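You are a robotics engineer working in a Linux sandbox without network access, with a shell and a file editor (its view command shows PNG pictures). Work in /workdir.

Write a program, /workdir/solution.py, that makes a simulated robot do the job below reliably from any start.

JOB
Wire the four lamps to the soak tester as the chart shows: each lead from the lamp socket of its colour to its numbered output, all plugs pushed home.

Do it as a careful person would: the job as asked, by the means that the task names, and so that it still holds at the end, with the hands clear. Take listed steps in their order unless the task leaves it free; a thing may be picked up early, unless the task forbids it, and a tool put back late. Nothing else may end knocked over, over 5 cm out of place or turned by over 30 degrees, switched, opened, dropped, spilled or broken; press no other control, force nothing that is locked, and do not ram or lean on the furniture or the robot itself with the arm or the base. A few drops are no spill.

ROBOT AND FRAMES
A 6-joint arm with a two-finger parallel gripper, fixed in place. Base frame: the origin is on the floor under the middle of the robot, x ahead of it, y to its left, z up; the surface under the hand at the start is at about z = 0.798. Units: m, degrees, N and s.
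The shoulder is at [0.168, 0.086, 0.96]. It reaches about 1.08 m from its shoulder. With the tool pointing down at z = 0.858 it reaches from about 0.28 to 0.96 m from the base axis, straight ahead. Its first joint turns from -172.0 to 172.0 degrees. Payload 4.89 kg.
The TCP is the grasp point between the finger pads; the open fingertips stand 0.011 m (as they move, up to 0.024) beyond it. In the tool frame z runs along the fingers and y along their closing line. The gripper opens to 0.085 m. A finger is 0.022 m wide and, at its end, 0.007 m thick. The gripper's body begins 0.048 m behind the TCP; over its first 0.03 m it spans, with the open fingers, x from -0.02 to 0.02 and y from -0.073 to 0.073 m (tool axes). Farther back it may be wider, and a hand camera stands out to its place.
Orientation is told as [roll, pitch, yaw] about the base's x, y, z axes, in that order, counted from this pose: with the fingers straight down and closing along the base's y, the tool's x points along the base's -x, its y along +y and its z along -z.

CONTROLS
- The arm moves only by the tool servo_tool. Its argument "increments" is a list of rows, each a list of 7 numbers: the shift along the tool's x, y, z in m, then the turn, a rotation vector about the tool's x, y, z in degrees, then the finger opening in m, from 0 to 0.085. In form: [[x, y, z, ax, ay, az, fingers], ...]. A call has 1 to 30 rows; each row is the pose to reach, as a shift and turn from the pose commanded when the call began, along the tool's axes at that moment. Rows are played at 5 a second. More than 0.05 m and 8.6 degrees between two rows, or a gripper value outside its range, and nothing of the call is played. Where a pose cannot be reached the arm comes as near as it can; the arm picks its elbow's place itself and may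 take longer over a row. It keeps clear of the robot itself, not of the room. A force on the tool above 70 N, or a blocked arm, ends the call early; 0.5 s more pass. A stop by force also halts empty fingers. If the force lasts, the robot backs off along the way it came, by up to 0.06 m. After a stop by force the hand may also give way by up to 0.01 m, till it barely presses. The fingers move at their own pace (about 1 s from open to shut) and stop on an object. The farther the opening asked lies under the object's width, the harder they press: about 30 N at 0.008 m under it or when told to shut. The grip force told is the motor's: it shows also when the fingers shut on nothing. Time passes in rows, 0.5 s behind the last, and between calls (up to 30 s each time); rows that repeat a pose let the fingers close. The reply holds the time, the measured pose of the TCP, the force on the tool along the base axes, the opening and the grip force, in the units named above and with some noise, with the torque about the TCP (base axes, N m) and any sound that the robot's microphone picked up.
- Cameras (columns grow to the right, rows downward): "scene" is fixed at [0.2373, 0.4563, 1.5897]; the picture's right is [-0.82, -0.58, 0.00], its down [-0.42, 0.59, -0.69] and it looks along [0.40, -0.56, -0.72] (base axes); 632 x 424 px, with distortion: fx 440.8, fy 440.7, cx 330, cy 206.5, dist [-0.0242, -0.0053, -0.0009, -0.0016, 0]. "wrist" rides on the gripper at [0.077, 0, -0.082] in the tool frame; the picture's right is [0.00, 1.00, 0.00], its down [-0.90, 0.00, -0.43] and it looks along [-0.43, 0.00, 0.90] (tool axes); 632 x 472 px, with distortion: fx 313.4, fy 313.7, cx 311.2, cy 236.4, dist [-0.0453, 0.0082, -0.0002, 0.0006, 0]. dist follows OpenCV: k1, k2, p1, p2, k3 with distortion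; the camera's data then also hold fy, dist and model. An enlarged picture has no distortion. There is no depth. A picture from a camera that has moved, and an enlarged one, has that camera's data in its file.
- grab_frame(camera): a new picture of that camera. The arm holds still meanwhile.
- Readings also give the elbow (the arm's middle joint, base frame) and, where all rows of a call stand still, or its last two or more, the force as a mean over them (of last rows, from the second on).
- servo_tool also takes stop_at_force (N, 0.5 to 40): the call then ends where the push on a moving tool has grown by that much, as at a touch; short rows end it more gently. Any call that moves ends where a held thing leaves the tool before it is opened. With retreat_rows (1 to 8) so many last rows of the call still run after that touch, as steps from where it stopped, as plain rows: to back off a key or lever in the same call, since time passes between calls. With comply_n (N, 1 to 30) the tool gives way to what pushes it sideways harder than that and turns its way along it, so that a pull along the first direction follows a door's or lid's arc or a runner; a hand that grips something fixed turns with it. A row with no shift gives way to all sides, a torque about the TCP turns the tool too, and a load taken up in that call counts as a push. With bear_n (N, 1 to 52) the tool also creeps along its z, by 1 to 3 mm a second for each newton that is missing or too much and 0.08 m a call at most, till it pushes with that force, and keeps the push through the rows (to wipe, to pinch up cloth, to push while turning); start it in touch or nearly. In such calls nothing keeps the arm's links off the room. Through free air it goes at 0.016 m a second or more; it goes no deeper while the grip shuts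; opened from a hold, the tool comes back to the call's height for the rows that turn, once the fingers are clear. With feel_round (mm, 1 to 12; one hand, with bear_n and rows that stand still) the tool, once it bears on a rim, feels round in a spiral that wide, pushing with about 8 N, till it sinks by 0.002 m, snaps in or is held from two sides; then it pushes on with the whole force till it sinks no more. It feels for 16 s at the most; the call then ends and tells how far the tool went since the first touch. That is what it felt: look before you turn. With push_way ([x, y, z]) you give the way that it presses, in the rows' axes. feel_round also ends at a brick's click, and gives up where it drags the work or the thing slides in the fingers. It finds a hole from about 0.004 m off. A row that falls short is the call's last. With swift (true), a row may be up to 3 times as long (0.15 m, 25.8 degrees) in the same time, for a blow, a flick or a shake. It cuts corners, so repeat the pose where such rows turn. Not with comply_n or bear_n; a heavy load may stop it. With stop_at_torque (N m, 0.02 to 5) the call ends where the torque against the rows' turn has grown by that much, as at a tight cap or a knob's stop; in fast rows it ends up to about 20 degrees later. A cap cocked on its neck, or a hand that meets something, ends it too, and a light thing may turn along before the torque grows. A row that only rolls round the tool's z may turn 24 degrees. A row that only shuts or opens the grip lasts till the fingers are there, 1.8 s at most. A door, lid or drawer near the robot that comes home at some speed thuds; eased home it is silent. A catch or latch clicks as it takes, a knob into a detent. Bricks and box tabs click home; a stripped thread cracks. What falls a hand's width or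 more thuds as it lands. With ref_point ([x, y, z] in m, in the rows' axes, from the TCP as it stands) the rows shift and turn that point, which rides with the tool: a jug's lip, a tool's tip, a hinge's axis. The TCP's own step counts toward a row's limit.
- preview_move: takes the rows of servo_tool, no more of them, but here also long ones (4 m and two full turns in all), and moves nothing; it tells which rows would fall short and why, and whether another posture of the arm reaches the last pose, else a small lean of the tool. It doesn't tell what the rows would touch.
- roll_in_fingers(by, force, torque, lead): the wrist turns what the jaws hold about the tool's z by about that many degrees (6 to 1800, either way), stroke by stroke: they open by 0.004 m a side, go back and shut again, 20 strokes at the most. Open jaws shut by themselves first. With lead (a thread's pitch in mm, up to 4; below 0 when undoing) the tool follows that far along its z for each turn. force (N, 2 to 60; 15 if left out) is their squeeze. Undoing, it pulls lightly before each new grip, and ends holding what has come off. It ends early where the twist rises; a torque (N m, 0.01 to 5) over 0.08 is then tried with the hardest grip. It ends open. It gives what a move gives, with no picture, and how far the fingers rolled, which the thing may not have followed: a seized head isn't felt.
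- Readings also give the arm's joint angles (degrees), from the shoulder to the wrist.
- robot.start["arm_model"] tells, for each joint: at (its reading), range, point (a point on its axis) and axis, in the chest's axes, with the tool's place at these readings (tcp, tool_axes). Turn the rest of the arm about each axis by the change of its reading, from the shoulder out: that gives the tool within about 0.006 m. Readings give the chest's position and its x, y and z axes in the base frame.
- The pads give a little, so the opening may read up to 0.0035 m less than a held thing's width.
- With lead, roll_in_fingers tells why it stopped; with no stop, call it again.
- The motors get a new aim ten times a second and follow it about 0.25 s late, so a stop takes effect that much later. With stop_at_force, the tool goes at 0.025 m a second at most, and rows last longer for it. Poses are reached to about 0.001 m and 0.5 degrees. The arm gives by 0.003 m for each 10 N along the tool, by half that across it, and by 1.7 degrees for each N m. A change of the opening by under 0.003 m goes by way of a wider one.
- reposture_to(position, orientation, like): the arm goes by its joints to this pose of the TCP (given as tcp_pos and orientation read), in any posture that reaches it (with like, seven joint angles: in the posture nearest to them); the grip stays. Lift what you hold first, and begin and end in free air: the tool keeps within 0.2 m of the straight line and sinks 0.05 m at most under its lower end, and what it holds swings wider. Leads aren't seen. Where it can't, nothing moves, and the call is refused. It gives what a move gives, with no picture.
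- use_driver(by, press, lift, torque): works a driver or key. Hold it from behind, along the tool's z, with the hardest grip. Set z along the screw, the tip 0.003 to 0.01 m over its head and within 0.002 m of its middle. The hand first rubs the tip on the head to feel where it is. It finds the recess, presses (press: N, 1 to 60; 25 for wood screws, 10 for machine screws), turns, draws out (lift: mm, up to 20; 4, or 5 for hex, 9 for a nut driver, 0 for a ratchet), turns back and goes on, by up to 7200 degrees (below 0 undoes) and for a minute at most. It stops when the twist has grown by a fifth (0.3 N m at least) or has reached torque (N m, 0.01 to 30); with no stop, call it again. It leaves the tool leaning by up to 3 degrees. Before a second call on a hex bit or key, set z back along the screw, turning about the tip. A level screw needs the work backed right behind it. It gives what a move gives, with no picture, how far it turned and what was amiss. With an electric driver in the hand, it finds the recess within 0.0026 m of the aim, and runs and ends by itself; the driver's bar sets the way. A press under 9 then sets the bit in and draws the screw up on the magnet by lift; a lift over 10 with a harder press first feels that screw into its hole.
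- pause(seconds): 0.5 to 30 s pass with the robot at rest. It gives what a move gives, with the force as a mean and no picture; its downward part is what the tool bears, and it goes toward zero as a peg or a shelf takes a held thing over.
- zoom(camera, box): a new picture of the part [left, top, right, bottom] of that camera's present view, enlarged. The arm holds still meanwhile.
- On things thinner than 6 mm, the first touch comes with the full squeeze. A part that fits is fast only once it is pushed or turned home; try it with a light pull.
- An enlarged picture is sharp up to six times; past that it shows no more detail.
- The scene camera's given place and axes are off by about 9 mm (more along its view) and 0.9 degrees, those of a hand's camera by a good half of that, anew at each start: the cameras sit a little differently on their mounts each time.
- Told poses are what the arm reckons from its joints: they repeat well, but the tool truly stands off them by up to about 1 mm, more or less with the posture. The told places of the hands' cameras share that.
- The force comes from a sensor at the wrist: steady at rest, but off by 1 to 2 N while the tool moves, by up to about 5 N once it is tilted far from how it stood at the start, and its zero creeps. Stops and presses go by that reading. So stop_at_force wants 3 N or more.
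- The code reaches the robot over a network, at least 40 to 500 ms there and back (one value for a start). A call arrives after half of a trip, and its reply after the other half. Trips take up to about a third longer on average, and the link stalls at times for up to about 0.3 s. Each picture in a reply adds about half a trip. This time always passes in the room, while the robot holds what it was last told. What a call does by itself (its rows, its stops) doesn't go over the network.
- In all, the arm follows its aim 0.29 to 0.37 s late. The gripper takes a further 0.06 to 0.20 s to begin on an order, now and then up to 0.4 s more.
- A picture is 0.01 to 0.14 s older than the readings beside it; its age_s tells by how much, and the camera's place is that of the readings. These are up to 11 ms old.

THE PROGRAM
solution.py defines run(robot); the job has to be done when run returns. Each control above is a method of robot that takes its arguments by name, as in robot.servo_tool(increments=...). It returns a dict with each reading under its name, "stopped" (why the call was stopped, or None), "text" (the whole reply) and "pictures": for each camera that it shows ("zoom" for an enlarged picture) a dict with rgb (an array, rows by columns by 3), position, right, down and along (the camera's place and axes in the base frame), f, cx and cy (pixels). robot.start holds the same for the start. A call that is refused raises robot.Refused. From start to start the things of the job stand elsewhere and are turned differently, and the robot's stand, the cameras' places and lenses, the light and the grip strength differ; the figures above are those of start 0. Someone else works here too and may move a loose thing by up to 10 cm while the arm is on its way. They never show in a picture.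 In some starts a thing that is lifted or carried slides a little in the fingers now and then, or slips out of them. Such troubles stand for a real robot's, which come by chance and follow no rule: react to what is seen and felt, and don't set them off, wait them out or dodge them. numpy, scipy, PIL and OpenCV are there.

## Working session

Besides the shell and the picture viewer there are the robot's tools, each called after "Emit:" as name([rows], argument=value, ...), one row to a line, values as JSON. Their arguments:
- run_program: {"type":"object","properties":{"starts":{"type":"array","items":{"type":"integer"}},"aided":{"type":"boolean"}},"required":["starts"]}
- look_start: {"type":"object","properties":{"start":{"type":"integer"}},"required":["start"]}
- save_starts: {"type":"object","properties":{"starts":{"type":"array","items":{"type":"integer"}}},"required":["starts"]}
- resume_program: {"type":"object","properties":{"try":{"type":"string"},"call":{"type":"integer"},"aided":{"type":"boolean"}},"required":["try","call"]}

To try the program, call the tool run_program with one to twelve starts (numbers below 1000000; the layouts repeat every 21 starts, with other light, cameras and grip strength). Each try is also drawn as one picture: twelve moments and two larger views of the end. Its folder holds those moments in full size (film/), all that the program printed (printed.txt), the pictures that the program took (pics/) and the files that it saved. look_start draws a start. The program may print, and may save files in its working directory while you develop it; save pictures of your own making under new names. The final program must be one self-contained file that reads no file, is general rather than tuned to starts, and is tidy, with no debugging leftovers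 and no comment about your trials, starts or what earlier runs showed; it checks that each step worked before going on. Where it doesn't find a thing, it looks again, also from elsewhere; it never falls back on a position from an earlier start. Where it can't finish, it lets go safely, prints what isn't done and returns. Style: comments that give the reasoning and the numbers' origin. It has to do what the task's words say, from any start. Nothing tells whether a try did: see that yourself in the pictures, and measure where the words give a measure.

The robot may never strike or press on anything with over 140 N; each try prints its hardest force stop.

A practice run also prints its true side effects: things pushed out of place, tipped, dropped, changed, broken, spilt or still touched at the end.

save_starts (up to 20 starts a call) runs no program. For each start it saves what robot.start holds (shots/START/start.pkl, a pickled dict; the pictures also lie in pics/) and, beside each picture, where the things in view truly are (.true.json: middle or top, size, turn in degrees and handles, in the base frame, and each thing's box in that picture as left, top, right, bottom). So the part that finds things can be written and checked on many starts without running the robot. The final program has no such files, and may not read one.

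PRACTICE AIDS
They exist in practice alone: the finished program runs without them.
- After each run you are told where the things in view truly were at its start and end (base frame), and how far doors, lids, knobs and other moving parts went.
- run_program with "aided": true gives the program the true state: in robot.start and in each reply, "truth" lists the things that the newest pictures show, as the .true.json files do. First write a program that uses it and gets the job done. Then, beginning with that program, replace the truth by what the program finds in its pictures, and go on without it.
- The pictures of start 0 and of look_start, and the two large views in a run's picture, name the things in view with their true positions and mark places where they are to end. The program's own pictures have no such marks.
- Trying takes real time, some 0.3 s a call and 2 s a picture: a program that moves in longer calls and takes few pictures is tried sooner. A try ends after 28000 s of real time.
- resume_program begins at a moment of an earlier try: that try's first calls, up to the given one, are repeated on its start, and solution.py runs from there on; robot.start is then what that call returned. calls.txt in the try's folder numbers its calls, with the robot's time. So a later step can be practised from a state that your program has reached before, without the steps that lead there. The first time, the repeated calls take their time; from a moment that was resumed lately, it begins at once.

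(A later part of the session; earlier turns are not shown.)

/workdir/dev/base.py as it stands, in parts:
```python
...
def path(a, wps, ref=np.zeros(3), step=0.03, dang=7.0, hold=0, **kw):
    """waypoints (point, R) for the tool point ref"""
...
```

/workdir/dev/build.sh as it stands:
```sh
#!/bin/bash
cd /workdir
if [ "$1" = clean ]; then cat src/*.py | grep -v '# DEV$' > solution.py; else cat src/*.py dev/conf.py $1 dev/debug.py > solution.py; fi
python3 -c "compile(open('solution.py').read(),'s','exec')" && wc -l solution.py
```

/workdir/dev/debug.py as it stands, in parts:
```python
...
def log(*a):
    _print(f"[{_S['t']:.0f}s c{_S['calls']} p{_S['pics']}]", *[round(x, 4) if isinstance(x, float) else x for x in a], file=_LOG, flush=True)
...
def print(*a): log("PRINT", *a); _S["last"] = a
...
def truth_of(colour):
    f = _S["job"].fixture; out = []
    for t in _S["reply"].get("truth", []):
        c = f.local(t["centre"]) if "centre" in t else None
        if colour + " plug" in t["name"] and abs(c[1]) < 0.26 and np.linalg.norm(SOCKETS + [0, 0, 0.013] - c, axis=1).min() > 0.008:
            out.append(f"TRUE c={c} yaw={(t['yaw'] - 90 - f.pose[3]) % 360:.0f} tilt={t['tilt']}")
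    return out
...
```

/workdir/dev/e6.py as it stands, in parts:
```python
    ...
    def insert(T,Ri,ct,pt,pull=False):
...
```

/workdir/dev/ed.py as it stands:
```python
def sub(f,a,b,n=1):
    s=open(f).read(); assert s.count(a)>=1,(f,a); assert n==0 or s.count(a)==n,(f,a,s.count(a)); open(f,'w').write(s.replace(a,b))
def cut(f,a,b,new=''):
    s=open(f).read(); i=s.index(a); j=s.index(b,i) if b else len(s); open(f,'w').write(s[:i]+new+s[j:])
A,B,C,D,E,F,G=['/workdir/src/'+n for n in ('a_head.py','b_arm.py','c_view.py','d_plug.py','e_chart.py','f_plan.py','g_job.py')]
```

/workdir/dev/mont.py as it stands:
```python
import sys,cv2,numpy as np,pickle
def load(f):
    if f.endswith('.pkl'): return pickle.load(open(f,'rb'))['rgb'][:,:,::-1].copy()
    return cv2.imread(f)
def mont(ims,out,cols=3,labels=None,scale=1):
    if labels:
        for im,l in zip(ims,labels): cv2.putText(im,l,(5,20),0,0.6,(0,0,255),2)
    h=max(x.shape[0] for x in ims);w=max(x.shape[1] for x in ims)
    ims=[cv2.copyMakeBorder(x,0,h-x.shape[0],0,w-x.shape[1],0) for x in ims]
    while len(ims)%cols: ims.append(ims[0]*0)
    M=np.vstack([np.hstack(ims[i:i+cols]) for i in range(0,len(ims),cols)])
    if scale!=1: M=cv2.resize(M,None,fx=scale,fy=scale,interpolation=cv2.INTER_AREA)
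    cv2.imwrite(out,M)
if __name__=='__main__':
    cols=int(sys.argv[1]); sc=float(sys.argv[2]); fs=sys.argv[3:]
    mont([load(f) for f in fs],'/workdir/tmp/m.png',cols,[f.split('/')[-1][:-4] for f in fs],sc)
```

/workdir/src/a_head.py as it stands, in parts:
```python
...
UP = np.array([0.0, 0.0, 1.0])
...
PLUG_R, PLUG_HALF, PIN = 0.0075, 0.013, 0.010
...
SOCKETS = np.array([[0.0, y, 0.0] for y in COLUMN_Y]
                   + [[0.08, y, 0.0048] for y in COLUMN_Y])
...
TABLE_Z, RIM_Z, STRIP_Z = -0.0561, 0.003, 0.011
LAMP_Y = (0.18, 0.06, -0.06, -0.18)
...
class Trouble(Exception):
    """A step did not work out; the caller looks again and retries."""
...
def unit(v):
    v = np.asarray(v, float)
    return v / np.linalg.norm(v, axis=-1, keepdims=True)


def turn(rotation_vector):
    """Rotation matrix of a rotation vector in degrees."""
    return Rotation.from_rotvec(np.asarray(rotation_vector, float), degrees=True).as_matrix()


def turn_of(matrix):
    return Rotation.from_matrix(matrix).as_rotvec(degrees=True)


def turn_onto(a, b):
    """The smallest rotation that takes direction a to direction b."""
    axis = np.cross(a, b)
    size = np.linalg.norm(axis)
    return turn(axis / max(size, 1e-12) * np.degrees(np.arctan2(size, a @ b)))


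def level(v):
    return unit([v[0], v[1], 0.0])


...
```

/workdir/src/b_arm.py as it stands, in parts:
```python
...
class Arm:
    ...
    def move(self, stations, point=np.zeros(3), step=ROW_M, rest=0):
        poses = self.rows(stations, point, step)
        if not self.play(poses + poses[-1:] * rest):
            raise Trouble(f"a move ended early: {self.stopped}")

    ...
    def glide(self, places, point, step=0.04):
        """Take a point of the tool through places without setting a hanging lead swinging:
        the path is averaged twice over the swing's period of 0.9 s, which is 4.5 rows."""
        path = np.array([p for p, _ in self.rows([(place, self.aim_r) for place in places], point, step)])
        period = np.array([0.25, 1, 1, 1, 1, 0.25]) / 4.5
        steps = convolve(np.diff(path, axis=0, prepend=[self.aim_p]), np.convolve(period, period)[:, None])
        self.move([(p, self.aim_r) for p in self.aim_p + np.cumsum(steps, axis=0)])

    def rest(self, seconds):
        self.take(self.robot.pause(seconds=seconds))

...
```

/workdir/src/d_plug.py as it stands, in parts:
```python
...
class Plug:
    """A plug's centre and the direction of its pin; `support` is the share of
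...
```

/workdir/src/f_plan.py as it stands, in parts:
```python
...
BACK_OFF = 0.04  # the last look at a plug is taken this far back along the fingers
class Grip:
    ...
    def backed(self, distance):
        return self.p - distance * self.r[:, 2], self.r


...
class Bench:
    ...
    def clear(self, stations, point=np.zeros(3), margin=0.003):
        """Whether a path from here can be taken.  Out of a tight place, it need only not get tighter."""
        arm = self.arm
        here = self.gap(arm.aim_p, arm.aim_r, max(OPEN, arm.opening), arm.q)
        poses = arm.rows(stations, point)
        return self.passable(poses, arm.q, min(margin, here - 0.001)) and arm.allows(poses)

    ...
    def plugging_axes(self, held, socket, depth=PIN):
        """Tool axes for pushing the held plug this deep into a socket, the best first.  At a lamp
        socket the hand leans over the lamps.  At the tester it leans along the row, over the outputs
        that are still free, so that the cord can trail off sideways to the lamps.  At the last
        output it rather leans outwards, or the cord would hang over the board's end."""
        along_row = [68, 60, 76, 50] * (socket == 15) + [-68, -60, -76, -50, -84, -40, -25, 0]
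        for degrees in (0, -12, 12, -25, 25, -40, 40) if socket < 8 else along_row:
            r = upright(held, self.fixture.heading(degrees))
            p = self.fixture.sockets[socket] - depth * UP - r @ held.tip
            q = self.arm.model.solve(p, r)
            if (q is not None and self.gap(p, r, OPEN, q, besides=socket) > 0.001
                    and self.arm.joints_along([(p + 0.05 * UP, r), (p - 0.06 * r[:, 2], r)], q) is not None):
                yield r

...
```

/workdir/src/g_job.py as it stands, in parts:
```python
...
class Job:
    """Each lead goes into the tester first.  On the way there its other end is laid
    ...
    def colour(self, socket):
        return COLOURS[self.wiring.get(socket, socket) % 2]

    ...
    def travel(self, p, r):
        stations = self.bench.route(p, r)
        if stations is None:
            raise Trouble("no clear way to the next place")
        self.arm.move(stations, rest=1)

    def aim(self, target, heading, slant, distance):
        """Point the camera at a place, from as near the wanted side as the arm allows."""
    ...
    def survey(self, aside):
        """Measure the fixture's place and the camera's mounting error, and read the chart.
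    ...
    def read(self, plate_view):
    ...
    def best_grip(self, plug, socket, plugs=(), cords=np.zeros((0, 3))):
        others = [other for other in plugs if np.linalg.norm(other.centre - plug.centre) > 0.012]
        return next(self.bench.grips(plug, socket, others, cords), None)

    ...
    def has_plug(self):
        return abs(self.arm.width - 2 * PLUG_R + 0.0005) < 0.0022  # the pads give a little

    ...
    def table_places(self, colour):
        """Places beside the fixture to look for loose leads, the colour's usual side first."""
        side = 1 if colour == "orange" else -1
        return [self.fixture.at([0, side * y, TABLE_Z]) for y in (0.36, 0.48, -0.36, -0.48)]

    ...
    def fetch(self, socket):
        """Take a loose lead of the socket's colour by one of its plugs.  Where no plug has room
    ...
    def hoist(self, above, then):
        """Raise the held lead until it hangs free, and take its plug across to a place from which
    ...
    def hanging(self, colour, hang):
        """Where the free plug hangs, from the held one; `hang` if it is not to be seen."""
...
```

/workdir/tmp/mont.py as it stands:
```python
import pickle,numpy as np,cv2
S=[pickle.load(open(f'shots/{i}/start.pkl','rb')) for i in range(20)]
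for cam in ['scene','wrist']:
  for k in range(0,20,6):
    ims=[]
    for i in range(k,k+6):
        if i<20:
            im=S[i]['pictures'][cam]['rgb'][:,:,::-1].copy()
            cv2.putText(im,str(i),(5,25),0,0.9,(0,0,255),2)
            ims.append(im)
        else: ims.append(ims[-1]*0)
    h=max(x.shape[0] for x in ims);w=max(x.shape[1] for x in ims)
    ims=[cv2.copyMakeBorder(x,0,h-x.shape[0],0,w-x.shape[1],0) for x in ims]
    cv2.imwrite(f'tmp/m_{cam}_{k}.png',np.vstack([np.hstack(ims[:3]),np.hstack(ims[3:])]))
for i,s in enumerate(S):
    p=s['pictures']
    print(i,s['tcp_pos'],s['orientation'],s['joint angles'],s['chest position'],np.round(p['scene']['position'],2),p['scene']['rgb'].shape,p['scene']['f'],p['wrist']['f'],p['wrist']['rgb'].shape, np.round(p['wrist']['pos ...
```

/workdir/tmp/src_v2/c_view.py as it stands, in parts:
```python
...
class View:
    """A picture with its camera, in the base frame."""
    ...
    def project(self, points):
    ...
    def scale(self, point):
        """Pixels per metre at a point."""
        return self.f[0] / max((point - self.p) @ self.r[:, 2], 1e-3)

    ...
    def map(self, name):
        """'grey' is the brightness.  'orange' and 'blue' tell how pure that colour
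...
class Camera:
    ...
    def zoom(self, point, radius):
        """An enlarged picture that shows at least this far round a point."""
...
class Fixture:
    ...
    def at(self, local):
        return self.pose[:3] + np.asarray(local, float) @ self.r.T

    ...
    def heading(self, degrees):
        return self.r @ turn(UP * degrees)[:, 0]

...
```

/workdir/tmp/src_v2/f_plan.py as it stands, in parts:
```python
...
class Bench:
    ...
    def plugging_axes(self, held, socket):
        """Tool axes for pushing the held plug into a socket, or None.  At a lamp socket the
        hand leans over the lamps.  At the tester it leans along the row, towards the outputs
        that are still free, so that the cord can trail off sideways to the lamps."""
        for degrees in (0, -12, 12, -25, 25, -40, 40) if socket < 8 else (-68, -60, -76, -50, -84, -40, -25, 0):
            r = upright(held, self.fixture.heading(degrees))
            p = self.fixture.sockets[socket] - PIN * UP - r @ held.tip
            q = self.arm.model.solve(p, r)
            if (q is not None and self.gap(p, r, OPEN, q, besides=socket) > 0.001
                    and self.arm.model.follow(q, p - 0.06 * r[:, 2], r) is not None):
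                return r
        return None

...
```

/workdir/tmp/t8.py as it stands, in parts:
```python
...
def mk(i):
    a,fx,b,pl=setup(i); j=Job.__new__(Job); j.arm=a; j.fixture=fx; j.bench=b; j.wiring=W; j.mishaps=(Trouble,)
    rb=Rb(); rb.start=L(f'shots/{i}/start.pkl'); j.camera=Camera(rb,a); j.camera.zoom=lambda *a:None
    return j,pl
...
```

View /workdir/runs/023_start2/film.png

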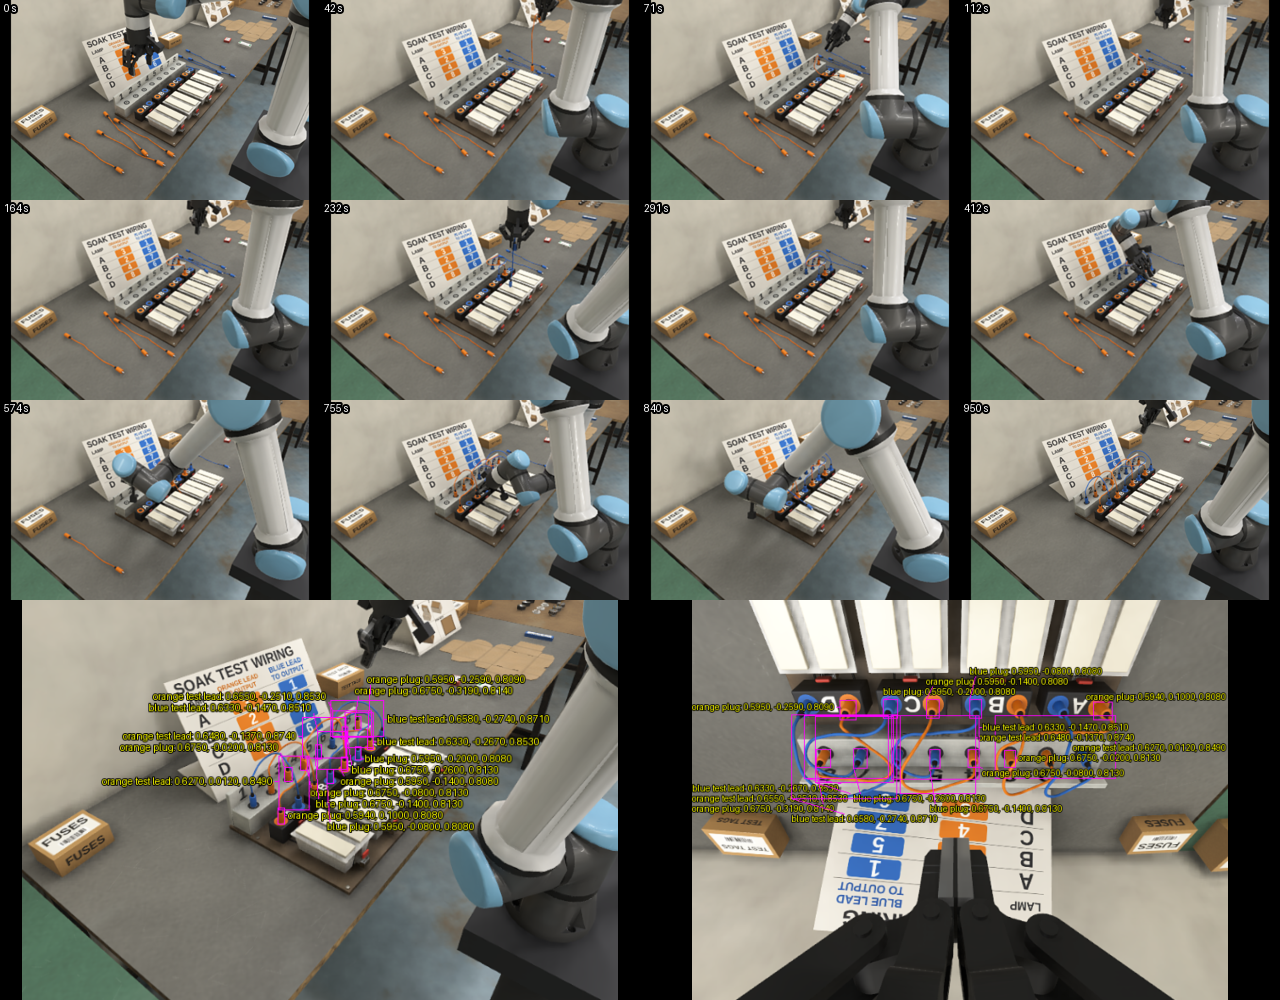

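```bash
cd /workdir; cat runs/023_start2/log.txt | cut -c1-190 | sed -n 1,90p
```

```text
[15s c13 p5] CAL [0.59459, -0.11006, 0.79501, -0.01368] [-0.00051, -0.00082, 0.00624, -0.13209, 0.37649, -0.18151] [1.0621709823608398, 1.0062869787216187, 0.9317655563354492]
[18s c16 p6] CHART {10: 0, 8: 1, 9: 2, 12: 3, 11: 4, 14: 5, 15: 6, 13: 7} [ 0.182  0.001 -0.056] -9.1587
[18s c16 p6] > wire 15
[22s c19 p7] table [('Plug(c=[ 0.078  0.282 -0.049] pin=[ 0.986 -0.168  0.   ] s=0.00)', 5.4), ('Plug(c=[-0.136  0.347 -0.049] pin=[-0.951  0.308  0.   ] s=0.00)', 2.7), ('Plug(c=[-0.218  0.
[22s c19 p7] > pick Grip(c=[-0.212  0.349 -0.049] pin=[-0.997 -0.083  0.   ] cost=0.0 held=[-3.129  0.    22.501] 40) 15
[27s c22 p8] pick sees Plug(c=[-0.211  0.349 -0.049] pin=[-0.997 -0.083  0.   ] s=1.00) ['TRUE c=[-0.209  0.349 -0.048] yaw=5 tilt=90']
[27s c22 p8] > take Grip(c=[-0.211  0.349 -0.049] pin=[-0.997 -0.083  0.   ] cost=0.0 held=[-3.129 -0.    22.501] 40)
[32s c25 p8] closed 0.0148 [ 0.1  -0.38  4.1 ]
[32s c25 p8] > lay 15 0
[32s c25 p8] VARIANT 15 1 0 0.022 0
[50s c30 p9] < hanging [-0.     0.058 -0.213]
[59s c33 p9] > plug_in 15
[60s c35 p10] held: slide -0.9 depth 0.9 y 0.7 tilt -0.6
[60s c35 p10] ring [-0.538  0.299]
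[64s c37 p10] push 4.5 [ 0.873 -0.147 -2.486] [1.22 1.6  4.38]
[65s c38 p10] push 7.0 [ 0.938 -0.147 -3.856] [0.58 1.91 6.95]
[67s c39 p10] SOUND heard: snap
[67s c39 p10] push 15.5 [ 0.834 -0.012 -9.767] [-0.14  3.16 14.15]
[68s c40 p10] push 10.8 [ 0.733  0.025 -9.757] [1.65 1.38 3.52]
[75s c46 p11] top ['TRUE c=[-0.094 -0.162  0.019] yaw=28 tilt=90']
[80s c49 p12] side Plug(c=[-0.095 -0.163  0.019] pin=[-0.881 -0.473 -0.013] s=0.88)
[80s c49 p12] > pick Grip(c=[-0.095 -0.163  0.019] pin=[-0.881 -0.473 -0.013] cost=0.0 held=[-3.129 -0.    22.501] 40) 6 [. .]
[86s c52 p13] pick sees Plug(c=[-0.095 -0.163  0.018] pin=[-0.882 -0.471 -0.018] s=0.88) ['TRUE c=[-0.094 -0.162  0.019] yaw=28 tilt=90']
[86s c52 p13] > take Grip(c=[-0.095 -0.163  0.018] pin=[-0.882 -0.471 -0.018] cost=0.7 held=[-3.895 -0.    23.144] 40)
[91s c55 p13] closed 0.0148 [-1.05  0.52  0.28]
[95s c57 p13] > plug_in 6
[97s c59 p14] held: slide -1.2 depth 1.2 y -0.2 tilt 0.3
[97s c59 p14] ring [ 0.089 -0.372]
[100s c61 p14] push 4.5 [ 0.322  0.383 -2.585] [2.   0.1  4.94]
[102s c62 p14] push 7.0 [ 0.387  0.445 -3.753] [1.55 0.46 7.21]
[104s c63 p14] SOUND heard: snap
[104s c63 p14] push 15.5 [ 0.411  0.045 -9.594] [ 1.53  0.72 14.91]
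[105s c64 p14] push 10.6 [ 0.222  0.122 -9.585] [ 2.45 -0.42  4.14]
[108s c67 p14] > wire 14
[112s c70 p15] table [('Plug(c=[-0.109 -0.306 -0.049] pin=[-1.     0.022  0.   ] s=0.00)', 0.0), ('Plug(c=[ 0.187 -0.311 -0.049] pin=[0.989 0.145 0.   ] s=0.00)', 1.1), ('Plug(c=[-0.113 -0.3
[112s c70 p15] > pick Grip(c=[-0.109 -0.306 -0.049] pin=[-1.     0.022  0.   ] cost=0.0 held=[-3.129 -0.    22.501] 40) 14
[118s c73 p16] pick sees Plug(c=[-0.109 -0.306 -0.049] pin=[-1.     0.019 -0.   ] s=1.00) ['TRUE c=[-0.108 -0.306 -0.048] yaw=179 tilt=90']
[118s c73 p16] > take Grip(c=[-0.109 -0.306 -0.049] pin=[-1.     0.019 -0.   ] cost=0.0 held=[-3.129 -0.    22.501] 40)
[123s c76 p16] closed 0.0148 [-0.45  0.91  3.35]
[123s c76 p16] > lay 14 0
[123s c76 p16] VARIANT 14 -1 0 0.022 0
[140s c81 p17] < hanging [ 0.028 -0.056 -0.217]
[148s c84 p17] > plug_in 14
[150s c86 p18] held: slide -1.1 depth 0.3 y -0.6 tilt -0.6
[150s c86 p18] ring [ 0.276 -0.152]
[153s c88 p18] push 4.5 [ 0.173 -0.183 -2.626] [ 0.31 -1.31  4.37]
[154s c89 p18] push 7.0 [ 0.324 -0.195 -3.797] [-0.39 -0.25  7.14]
[156s c90 p18] SOUND heard: snap
[156s c90 p18] push 15.5 [ 0.601 -0.073 -9.635] [-2.63 -1.6  11.62]
[158s c91 p18] push 10.6 [ 0.669 -0.123 -9.626] [-0.09 -1.15  3.24]
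[164s c97 p19] top ['TRUE c=[-0.092 -0.215  0.019] yaw=333 tilt=90']
[169s c100 p20] side Plug(c=[-0.091 -0.215  0.019] pin=[-0.892  0.452  0.001] s=0.93)
[169s c100 p20] > pick Grip(c=[-0.091 -0.215  0.019] pin=[-0.892  0.452  0.001] cost=0.0 held=[-3.129 -0.    22.501] 40) 5 [. .]
[174s c103 p21] pick sees Plug(c=[-0.092 -0.215  0.019] pin=[-0.89   0.455  0.006] s=0.86) ['TRUE c=[-0.092 -0.215  0.019] yaw=153 tilt=90']
[174s c103 p21] > take Grip(c=[-0.092 -0.215  0.019] pin=[-0.89   0.455  0.006] cost=0.0 held=[-3.129  0.    22.501] 40)
[179s c106 p21] closed 0.0148 [-0.05  0.78  0.32]
[184s c108 p21] > plug_in 5
[185s c110 p22] held: slide -0.5 depth -0.5 y 0.1 tilt -2.2
[185s c110 p22] ring [-0.372 -0.11 ]
[189s c112 p22] push 4.5 [-0.076  0.121 -2.687] [ 1.46 -0.4   4.66]
[190s c113 p22] push 7.0 [-0.009 -0.048 -3.857] [ 1.17 -0.33  7.49]
[192s c114 p22] SOUND heard: snap
[192s c114 p22] push 15.5 [ 0.157 -0.186 -9.537] [ 0.59  0.25 13.26]
[193s c115 p22] push 10.5 [ 0.058 -0.219 -9.516] [-0.22 -1.48  3.45]
[196s c118 p22] > wire 13
[201s c121 p23] table [('Plug(c=[-0.19  -0.362 -0.049] pin=[-0.998  0.064  0.   ] s=0.00)', 0.0), ('Plug(c=[ 0.174 -0.378 -0.049] pin=[ 0.996 -0.086 -0.   ] s=0.00)', 0.0), ('Plug(c=[ 0.105 
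[201s c121 p23] > pick Grip(c=[-0.19  -0.362 -0.049] pin=[-0.998  0.064  0.   ] cost=0.0 held=[-3.129 -0.    22.501] 40) 13
[206s c124 p24] pick sees Plug(c=[-0.19  -0.362 -0.049] pin=[-0.997  0.081  0.   ] s=1.00) ['TRUE c=[-0.189 -0.361 -0.048] yaw=175 tilt=90']
[206s c124 p24] > take Grip(c=[-0.19  -0.362 -0.049] pin=[-0.997  0.081  0.   ] cost=0.0 held=[-3.129 -0.    22.501] 40)
[211s c127 p24] closed 0.0148 [-0.62  1.34  1.46]
[211s c127 p24] > lay 13 0
[211s c127 p24] VARIANT 13 -1 1 -0.018 1
[228s c132 p25] < hanging [ 0.038 -0.058 -0.225]
[237s c135 p25] > plug_in 13
[238s c137 p26] held: slide -1.0 depth 2.6 y -0.3 tilt 6.4
[240s c139 p27] held: slide -0.5 depth 0.0 y -0.6 tilt -0.0
[240s c139 p27] ring [ 0.293 -0.177]
[243s c141 p27] push 4.5 [ 0.133 -0.19  -2.384] [ 0.12 -1.42  4.47]
[245s c142 p27] push 7.0 [ 0.467 -0.084 -3.652] [-0.18 -0.59  6.55]
[246s c143 p27] SOUND heard: snap
[246s c143 p27] push 15.5 [ 0.292 -0.008 -9.555] [-0.41 -0.86 13.19]
[248s c144 p27] push 10.6 [ 0.259 -0.001 -9.618] [ 0.29 -0.86  3.56]
[255s c150 p28] top []
[259s c153 p29] side Plug(c=[-0.086 -0.039  0.021] pin=[-0.508  0.839 -0.197] s=0.85)
[259s c153 p29] > pick Grip(c=[-0.086 -0.039  0.021] pin=[-0.508  0.839 -0.197] cost=0.0 held=[-3.129 -0.    22.501] 40) 7 [. .]
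[264s c156 p30] pick sees Plug(c=[-0.086 -0.039  0.021] pin=[-0.508  0.838 -0.2  ] s=0.85) ['TRUE c=[-0.086 -0.04   0.021] yaw=127 tilt=79']
[264s c156 p30] > take Grip(c=[-0.086 -0.039  0.021] pin=[-0.508  0.838 -0.2  ] cost=0.0 held=[-3.129  0.    22.501] 40)
[269s c159 p30] closed 0.0148 [0.4  0.42 0.51]
[274s c161 p30] > plug_in 7
[275s c163 p31] held: slide -1.2 depth 0.5 y -0.1 tilt -0.4
```

```bash
cd /workdir; which gcc cc g++ clang; python3 -c "import numba" ; python3 -c "import mujoco"; python3 -c "import matplotlib; print(matplotlib.__version__)"; cat > tmp/z1.py <<'E'
import re,glob,numpy as np
rows=[]
for f in sorted(glob.glob('/workdir/runs/0[12]*/log.txt')):
    out=None
    for l in open(f):
        m=re.search(r'> lay (\d+)',l)
        if m: out=int(m.group(1))
        if '] top ' in l:
            for m in re.finditer(r'TRUE c=\[([^\]]*)\] yaw=(\d+) tilt=(\d+)',l):
                c=np.array(m.group(1).split(),float); rows.append((*c,int(m.group(2)),int(m.group(3)),out or 0))
r=np.array(rows); ly=np.array([.18,.06,-.06,-.18])
dy=r[:,1]-ly[np.abs(r[:,1,None]-ly).argmin(1)]
on=(r[:,0]<-0.05)&(r[:,0]>-0.18)
for lo in np.arange(0,0.062,0.004):
    m=on&(np.abs(dy)>=lo)&(np.abs(dy)<lo+0.004)
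    print(f'{lo*1e3:.0f}',m.sum(),sorted([(int(round(z*1e3)),int(min(y%180,180-y%180))) for z,y in r[m][:,[2,3]]])[:22])
E
python3 tmp/z1.py; cat dev/e14.py
```

```text
0 28 [(18, 17), (18, 20), (18, 39), (18, 45), (19, 15), (19, 19), (19, 21), (19, 25), (19, 33), (19, 34), (19, 49), (19, 51), (19, 51), (19, 51), (19, 51), (19, 52), (19, 53), (19, 59), (20, 1), (20, 9), (20, 9), (20, 55)]
4 24 [(18, 24), (18, 56), (18, 66), (19, 12), (19, 15), (19, 17), (19, 19), (19, 19), (19, 19), (19, 19), (19, 20), (19, 27), (19, 41), (19, 42), (19, 42), (20, 5), (20, 48), (20, 51), (20, 54), (20, 84), (21, 28), (21, 38)]
8 23 [(19, 23), (19, 27), (19, 37), (19, 48), (19, 49), (19, 53), (19, 58), (20, 2), (20, 5), (20, 38), (20, 41), (21, 25), (22, 38), (22, 41), (22, 85), (22, 85), (23, 5), (23, 8), (23, 9), (23, 9), (23, 11), (24, 30)]
12 22 [(18, 29), (18, 45), (19, 5), (19, 5), (19, 5), (19, 10), (19, 18), (19, 23), (19, 23), (19, 25), (19, 34), (19, 35), (19, 43), (20, 12), (20, 50), (20, 52), (20, 56), (20, 58), (21, 52), (22, 24), (22, 44), (24, 55)]
16 46 [(17, 9), (18, 6), (18, 6), (18, 6), (18, 8), (18, 25), (18, 27), (18, 27), (18, 34), (18, 36), (18, 80), (19, 2), (19, 2), (19, 4), (19, 4), (19, 4), (19, 25), (19, 28), (19, 30), (19, 30), (19, 35), (19, 39)]
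20 40 [(17, 2), (17, 5), (18, 34), (18, 50), (19, 1), (19, 2), (19, 4), (19, 22), (19, 26), (19, 27), (19, 30), (19, 31), (19, 38), (19, 38), (19, 39), (19, 43), (19, 48), (19, 49), (19, 73), (20, 6), (20, 27), (20, 39)]
24 39 [(18, 32), (18, 39), (18, 43), (19, 19), (19, 31), (19, 32), (19, 40), (19, 43), (19, 46), (19, 60), (20, 9), (20, 11), (20, 53), (20, 71), (20, 71), (20, 71), (20, 71), (20, 71), (21, 45), (21, 51), (21, 51), (22, 0)]
28 29 [(18, 41), (19, 21), (19, 43), (19, 49), (19, 49), (19, 52), (19, 52), (20, 11), (20, 40), (20, 72), (20, 72), (20, 72), (20, 72), (20, 72), (20, 78), (20, 79), (21, 51), (22, 1), (22, 13), (23, 23), (23, 80), (24, 32)]
32 24 [(18, 46), (18, 46), (18, 46), (18, 53), (18, 53), (18, 79), (19, 3), (19, 18), (19, 21), (19, 26), (19, 27), (19, 38), (19, 39), (19, 40), (19, 50), (19, 52), (19, 54), (20, 23), (20, 38), (20, 41), (22, 3), (22, 63)]
36 25 [(18, 19), (18, 25), (19, 16), (19, 16), (19, 16), (19, 16), (19, 18), (19, 18), (19, 18), (19, 18), (19, 18), (19, 18), (19, 18), (19, 18), (19, 18), (19, 18), (19, 18), (19, 18), (19, 37), (19, 37), (19, 38), (19, 76)]
40 2 [(18, 17), (19, 78)]
44 2 [(-38, 7), (18, 17)]
48 4 [(-33, 10), (-31, 12), (-31, 17), (-27, 6)]
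52 16 [(-32, 3), (-31, 7), (-29, 7), (-29, 8), (-28, 16), (8, 2), (8, 2), (8, 12), (9, 15), (9, 20), (9, 38), (9, 38), (10, 16), (10, 21), (10, 21), (13, 41)]
56 27 [(-37, 11), (-37, 11), (-37, 11), (-37, 11), (-37, 11), (-37, 11), (-37, 11), (-33, 3), (-33, 9), (-32, 3), (-29, 15), (5, 4), (6, 4), (7, 1), (7, 4), (7, 4), (7, 4), (7, 4), (8, 5), (9, 9), (9, 10), (9, 10)]
60 55 [(-37, 3), (-37, 3), (-37, 3), (-37, 3), (-37, 3), (-37, 3), (-37, 3), (-37, 3), (-37, 3), (-37, 3), (-37, 3), (-37, 3), (-37, 3), (-37, 3), (-37, 3), (-37, 3), (-37, 3), (-37, 3), (-37, 3), (-37, 3), (-37, 3), (-37, 3)]


def scene_zoom(self, point, half=0.19):
    v = View(self.start["pictures"]["scene"]); c = v.project(point); s = half * v.scale(point)
    w, h = s * 1.49, s
    x0, y0 = np.clip(c[0] - w, 0, 632 - 2 * w), np.clip(c[1] - h, 0, 424 - 2 * h)
    self.arm.robot.zoom(camera="scene", box=[int(x0), int(y0), int(x0 + 2 * w), int(y0 + 2 * h)])
_go = Job.go
def go2(self, stations, point=np.zeros(3), step=Arm.ROW_M):
    if not getattr(self, "film", False) or len(stations) != 4: return _go(self, stations, point, step)
    mid = self.fixture.at([-0.06, -0.18, 0.11])
    scene_zoom(self, mid); self.camera.look(); log("film0", truth_of("blue"))
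    for i, s in enumerate(stations):
        _go(self, [s], point, step); scene_zoom(self, mid); self.camera.look(); log("film", i + 1, truth_of("blue"))
Job.go = go2
_hanging = Job.hanging
def hanging2(self, colour, hang):
    scene_zoom(self, self.fixture.at([-0.1, -0.18, 0.17]))
    h = _hanging(self, colour, hang); log("HANG", h @ self.fixture.r, hang @ self.fixture.r, truth_of("blue")); return h
Job.hanging = hanging2
def work(self):
    self.survey(0); self.film = True
    self.attempt("a", self.first_end, 15, None, 0, put_down=self.lay_out)
    self.picture(self.fixture.at([-0.07, -0.21, STRIP_Z]), 0, 10, 0.33, 0.15); log("RESULT", truth_of("blue"))
    if 15 in self.bench.seated:
        self.attempt("b", self.first_end, 15, 15, 0, put_down=self.lay_out)
        self.picture(self.fixture.at([-0.07, -0.21, STRIP_Z]), 0, 10, 0.33, 0.15); log("RESULT", truth_of("blue"))
    self.film = False
    if 15 in self.bench.seated:
        self.attempt("c", self.press_home, 15)
        self.unplug(15); self.attempt("d", self.lay_out)
        self.aim(self.table_places("blue")[0], -90, 18, 0.35); self.camera.look(); log("LAID", self.lanes[:3])
Job.work = workwhich: no gcc in (/usr/local/sbin:/usr/local/bin:/usr/sbin:/usr/bin:/sbin:/bin)
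which: no cc in (/usr/local/sbin:/usr/local/bin:/usr/sbin:/usr/bin:/sbin:/bin)
which: no g++ in (/usr/local/sbin:/usr/local/bin:/usr/sbin:/usr/bin:/sbin:/bin)
which: no clang in (/usr/local/sbin:/usr/local/bin:/usr/sbin:/usr/bin:/sbin:/bin)
Traceback (most recent call last):
  File "<string>", line 1, in <module>
    import numba
ModuleNotFoundError: No module named 'numba'
Traceback (most recent call last):
  File "<string>", line 1, in <module>
    import matplotlib; print(matplotlib.__version__)
    ^^^^^^^^^^^^^^^^^
ModuleNotFoundError: No module named 'matplotlib'
```

```bash
cd /workdir; for d in runs/019_start*; do echo $d $(tail -1 $d/printed.txt | cut -c1-60) $(tail -1 $d/log.txt) $(grep -c '> lay ' $d/log.txt); done; python3 - <<'E'
import cv2,glob,sys
sys.path.insert(0,'dev')
from mont import mont
ims=[];lab=[]
for d in sorted(glob.glob('runs/019_start*'))+['runs/023_start2','runs/023_start17','runs/023_start3']:
    if 'All eight' in open(d+'/printed.txt').read()[-200:] :
        im=cv2.imread(d+'/film.png'); ims.append(im[660:860,760:1160]); lab.append(d[5:])
mont(ims,'tmp/m.png',3,lab,1.3)
E
```

```text
runs/019_start0 All eight leads are plugged in as the chart shows. [2017s c1168 p201] END real 3053 18
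runs/019_start1 All eight leads are plugged in as the chart shows. [1386s c818 p136] END real 2293 17
runs/019_start10 Not done: lamp B, orange lead, to output 2. [5718s c3967 p732] END real 7870 80
runs/019_start11 Not done: lamp C, orange lead, to output 4. [11755s c6582 p1667] END real 14687 43
runs/019_start13 All eight leads are plugged in as the chart shows. [1645s c842 p126] END real 2426 19
runs/019_start15 All eight leads are plugged in as the chart shows. [2250s c1383 p198] END real 3367 35
runs/019_start16 Not done: lamp D, blue lead, to output 6. [10588s c7802 p1965] END real 23961 37
runs/019_start17 Not done: lamp A, blue lead, to output 1. [7819s c4642 p954] END real 9709 48
runs/019_start19 All eight leads are plugged in as the chart shows. [1049s c585 p101] END real 1602 11
runs/019_start3 Not done: lamp A, blue lead, to output 1. [4249s c2401 p345] END real 6320 56
runs/019_start4 Not done: lamp B, orange lead, to output 2. [10543s c6292 p1657] END real 15016 38
runs/019_start9 All eight leads are plugged in as the chart shows. [1514s c804 p131] END real 2211 16
```

View /workdir/tmp/m.png

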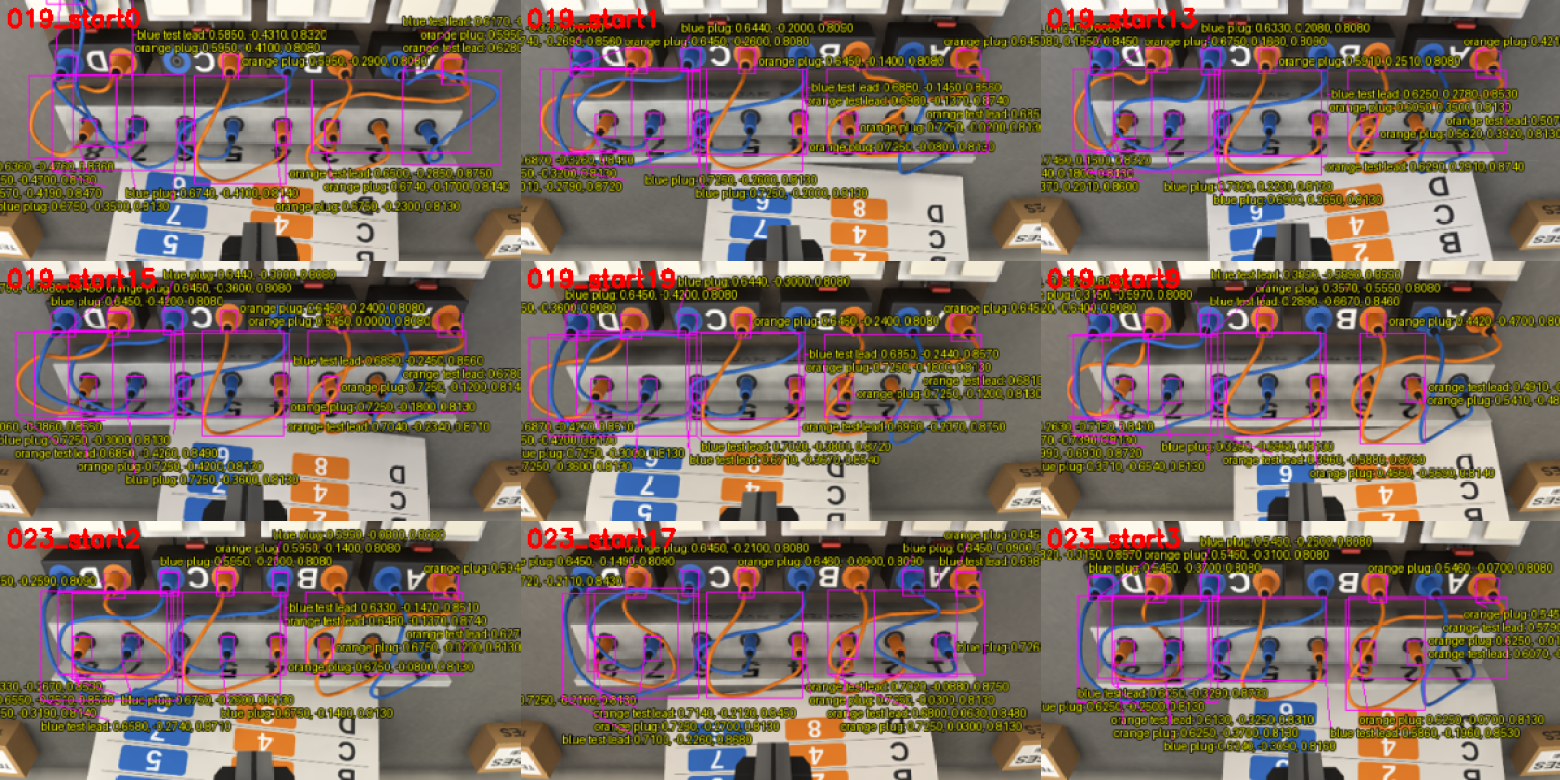

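```bash
cd /workdir; cp -r src tmp/src_v3; python3 - <<'E'
exec(open('dev/ed.py').read())
sub(F,'''        that are still free, so that the cord can trail off sideways to the lamps.  At the last
        output it rather leans outwards, or the cord would hang over the board's end."""
        along_row = [68, 60, 76, 50] * (socket == 15) + [-68, -60, -76, -50, -84, -40, -25, 0]
        for degrees in (0, -12, 12, -25, 25, -40, 40) if socket < 8 else along_row:
''','''        that are still free, so that the cord can trail off sideways to the lamps."""
        for degrees in (0, -12, 12, -25, 25, -40, 40) if socket < 8 else (-68, -60, -76, -50, -84, -40, -25, 0):
''')
E
cat > dev/e16.py <<'E'


def scene_zoom(self, point, half=0.16):
    v = View(self.start["pictures"]["scene"]); c = v.project(point); s = min(half * v.scale(point), 210)
    w, h = s * 1.49, s
    x0, y0 = np.clip(c[0] - w, 0, 632 - 2 * w), np.clip(c[1] - h, 0, 424 - 2 * h)
    self.arm.robot.zoom(camera="scene", box=[int(x0), int(y0), int(x0 + 2 * w), int(y0 + 2 * h)])

def stations_for(self, target, hang, socket, final, mode, radii):
    mouth = self.fixture.sockets[socket]
    u = level(target - mouth); h = level(final[:, 2])
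    full = -(np.degrees(np.arctan2(np.cross(u, h)[2], u @ h)) % 360)
    down, end = target - 0.002 * UP + (PLUG_HALF + PIN) * UP - hang, mouth + 0.06 * UP
    first = unit(down - target); sweep = turn_of(turn_onto(first, unit(end - target)))
    spin = {"P": (1, 1, 1, 0.5, 0), "S": (0,) * 5, "H": (0.5, 0.5, 0.5, 0.25, 0)}[mode]
    places = [down] + [target + r * turn(sweep * s) @ first for s, r in zip((0.25, 0.5, 0.75), radii)] + [end]
    return [(p, turn(np.cross(UP, u) * lean) @ turn(UP * full * w) @ final) for p, lean, w in zip(places, (32, 32, 30, 25, 0), spin)]

VARS = [(m, x, rad) for m in "PSH" for x in (-0.16, -0.135) for rad in ((0.25, 0.262, 0.265), (0.243, 0.248, 0.25))]
def trial(self, socket, var, film):
    arm, fx, centre = self.arm, self.fixture, self.held.centre
    mode, x, radii = var
    ly = min(LAMP_Y, key=lambda y: abs(y - SOCKETS[socket, 1])); target = fx.at([x, ly, STRIP_Z])
    final = self.plugging_axes(socket)[0]
    hang = 0.058 * level(target - fx.sockets[socket]) - 0.21 * UP
    st = stations_for(self, target, hang, socket, final, mode, radii)
    if not self.hoist(np.r_[st[0][0][:2], fx.pose[2] + self.CARRY_Z], st):
        log("NOWAY", socket, var); return
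    arm.rest(6.0)
    if not self.has_plug(): raise Trouble("slipped")
    h = self.hanging(self.colour(socket), hang)
    log("HANG", mode, h @ fx.r, hang @ fx.r)
    (down, _), *circle = stations_for(self, target, h, socket, final, mode, radii)
    arm.glide([down + 0.02 * UP, down], centre, step=0.012)
    if not self.bench.clear(circle, centre, margin=0.001):
        log("NOTCLEAR", socket, var); return
    mid = fx.at([-0.06, ly, 0.08])
    if film:
        scene_zoom(self, mid); log("film", 0, truth_of(self.colour(socket)))
        for i, s in enumerate(circle):
            arm.move([s], centre, step=0.02); scene_zoom(self, mid); log("film", i + 1, truth_of(self.colour(socket)))
    else:
        arm.move(circle, centre, step=0.02)
    arm.move([(fx.sockets[socket] + 0.003 * UP, final)], self.held.tip, step=0.015, rest=3)
    scene_zoom(self, mid); log("RESULT", socket, var, ly, truth_of(self.colour(socket)))
    arm.move([(fx.sockets[socket] + 0.10 * UP, final)], self.held.tip, step=0.03)

def work(self):
    self.survey(0)
    k = int(abs(self.start["tcp_pos"][0]) * 1e4)
    self.fetch(12)
    self.colour = lambda s: "blue"
    for i in range(12):
        socket = (12, 11)[(i + k // 12) % 2] if i % 3 else (14, 9, 15, 8)[(i // 3 + k) % 4]
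        try: trial(self, socket, VARS[(k + i) % 12], i < 2)
        except Trouble as t: log("TROUBLE", t); break
Job.work = work
E
dev/build.sh dev/e16.py; sed -n 1,60p tmp/t11.py
```

```text
1887 solution.py
exec(open("tmp/t8.py").read().rsplit("if __na"+"me__",1)[0])
Arm.feel=lambda s,p,r,f: not s.play(s.rows([(p,r)]))
Job.has_anything=lambda s:True
for i in map(int,sys.argv[1:]):
    j,pl=mk(i); fx=j.fixture; t=time.time(); bad=Counter(); n=0
    def tr(name,f,*a):
        try: f(*a); return True
        except Trouble as e: bad[f'{name} {e}']+=1; return False
    sd=j.set_down
    def nosd(y): bad['layout fell back']+=1
    tr('s',j.aim,fx.at([.04,0,0]),0,12,.42)
    for h,s,d in ((-90, 12, 0.42), (-75, 45, 0.19), (0, 45, 0.36)): tr('cal',j.aim,fx.at([.06,0,0]),h,s,d)
    tr('chart',j.aim,fx.at([0.21, -0.04, 0.03]),0,38,.46)
    rng=np.random.default_rng(i); lanes=[]
    for out in range(15,7,-1):
        j.bench.seated={s for o in range(out+1,16) for s in (o,W[o])}
        col=j.colour(out); sg=1 if col=='orange' else -1
        for place in j.table_places(col)[:2]: tr(f'table{fx.local(place)[1]:.2f}',j.aim,place,90*np.sign(fx.local(place)[1]),18,.35)
        for near in (1,0):
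            y=sg*rng.uniform(.28,.49); x=rng.uniform(-.22,-.05) if near else rng.uniform(.08,.24)
            p=Plug(fx.at([x,y,TABLE_Z+PLUG_R]),fx.heading(180*near+rng.uniform(-15,15))); nm=f'o{out}({x:.2f},{y:.2f})'
            tr(f'table',j.aim,j.table_places(col)[0],90*sg,18,.35)
            g=j.best_grip(p,out)
            if g is None: bad[nm+' nogrip']+=1; continue
            j.arm.opening=g.opening
            if not tr(nm+' travel',j.travel,*g.backed(BACK_OFF)): continue
            if not tr(nm+' in',j.arm.move,[(g.p,g.r)]): continue
            j.held=g.held; j.arm.opening=0
            if tr(nm+' lay',j.lay,out,0) and True:
                j.set_down=nosd; j.lanes=list(sg*np.arange(.32,.55,.02)); tr(nm+' layout',j.lay_out); j.set_down=sd
        j.bench.seated.add(out); ly=min(LAMP_Y,key=lambda y:abs(y-SOCKETS[out,1]))
        for dy,hd in ((-.025,130),(.02,175)):
            c=fx.at([-.10,ly+dy,STRIP_Z+PLUG_R]); nm=f'o{out} {dy} {hd}'
            tr(nm+' top',j.picture,fx.at([-.07,SOCKETS[out,1],STRIP_Z]),0,10,.33,.15)
            tr(nm+' side',j.picture,c,-110,45,.21,.07)
            g=j.best_grip(Plug(c,fx.heading(hd)),W[out])
            if g is None: bad[nm+' nogrip']+=1; continue
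            j.arm.opening=g.opening
            if not tr(nm+' travel',j.travel,*g.backed(BACK_OFF)): continue
            if not tr(nm+' in',j.arm.move,[(g.p,g.r)]): continue
            j.held=g.held; j.arm.opening=0; n+=1
            if tr(nm+' carry',j.carry_to,W[out],out):
                tr(nm+' lineup',j.arm.move,[(fx.sockets[W[out]]-.01*UP,j.plugging_axes(W[out])[0])],j.held.tip)
            j.withdraw=lambda:None; j.set_down(SOCKETS[out,1]); del j.withdraw
            if fx.local(j.arm.aim_p)[0]>-.05: bad[nm+' setdown']+=1
            j.withdraw()
    print(i,n,round(time.time()-t),dict(bad),flush=True)
```

```bash
cd /workdir; cat tmp/t8.py | head -50; cat > tmp/t12.py <<'E'
exec(open("tmp/t8.py").read().rsplit("if __na"+"me__",1)[0])
exec(open("dev/e16.py").read())
scene_zoom=lambda *a:None; truth_of=lambda c:0
out=[]
def log(*a):
    if a[0] in ("NOWAY","NOTCLEAR"): out.append((a[0],a[1],a[2][:2],a[2][2][0]))
for i in map(int,sys.argv[1:]):
    j,pl=mk(i); fx=j.fixture; out.clear(); t=time.time()
    j.aim(j.table_places('blue')[0],-90,18,.35)
    g=j.best_grip(Plug(fx.at([-.15,-.33,TABLE_Z+PLUG_R]),fx.heading(180)),12); j.travel(*g.backed(BACK_OFF)); j.arm.move([(g.p,g.r)]); j.held=g.held
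    for s in (12,15,8):
        for v in VARS[::2]: trial(j,s,v,False)
    print(i,round(time.time()-t),out,flush=True)
E
(python3 tmp/t12.py 0 2 4 9 & python3 tmp/t12.py 10 16 17 3; wait)
```

```text
exec(open('tmp/t5.py').read().split("if __name__")[0])
def log(*a): pass
W={10:0, 8:1, 9:2, 12:3, 11:4, 14:5, 15:6, 13:7}
def play(self,poses,**o):
    j=self.joints_along(poses)
    if j is None: raise Trouble('MOCK unreachable')
    self.q=j[-1]; self.p,self.r=self.aim_p,self.aim_r=poses[-1]; return True
Arm.play=play; Arm.allows=lambda s,p:True; Arm.rest=lambda s,t:None
Job.has_plug=lambda s:True; Job.hanging=lambda s,c,h:h
def mk(i):
    a,fx,b,pl=setup(i); j=Job.__new__(Job); j.arm=a; j.fixture=fx; j.bench=b; j.wiring=W; j.mishaps=(Trouble,)
    rb=Rb(); rb.start=L(f'shots/{i}/start.pkl'); j.camera=Camera(rb,a); j.camera.zoom=lambda *a:None
    return j,pl
def put(j,p,r):
    j.arm.q=j.arm.model.solve(p,r); j.arm.p,j.arm.r=j.arm.aim_p,j.arm.aim_r=p,r
if __name__=='__main__':
  for i in map(int,sys.argv[1:]):
    j,pl=mk(i); fx=j.fixture; t=time.time(); bad=Counter(); n=0
    for out in range(15,7,-1):
        j.bench.seated={s for o in range(out+1,16) for s in (o,W[o])}
        col=j.colour(out)[0]
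        def tr(name,f,*a):
            try: f(*a); return True
            except Trouble as e: bad[f'{name} {e}']+=1; return False
        for c,p in pl:
            if c!=col: continue
            g=j.best_grip(p,out,[o for _,o in pl])
            if g is None or g.cost>4: continue
            if out not in (15,14,12,10,9,8): continue
            n+=1; nm=f'o{out}({fx.local(p.centre)[0]:.2f},{fx.local(p.centre)[1]:.2f})'
            put(j,g.p,g.r); j.held=g.held; j.arm.opening=0
            tr(nm+' lay',j.lay,out,0)
    print(i,n,round(time.time()-t),dict(bad),flush=True)
0 2 []
10 3 [('NOWAY', 8, ('S', -0.16), 0.25), ('NOWAY', 8, ('S', -0.135), 0.25), ('NOWAY', 8, ('H', -0.16), 0.25)]
2 2 [('NOWAY', 8, ('P', -0.16), 0.25), ('NOWAY', 8, ('P', -0.135), 0.25)]
16 2 [('NOWAY', 15, ('S', -0.16), 0.25)]
4 2 []
17 2 [('NOWAY', 8, ('P', -0.16), 0.25), ('NOWAY', 8, ('P', -0.135), 0.25)]
9 2 []
3 2 []
```

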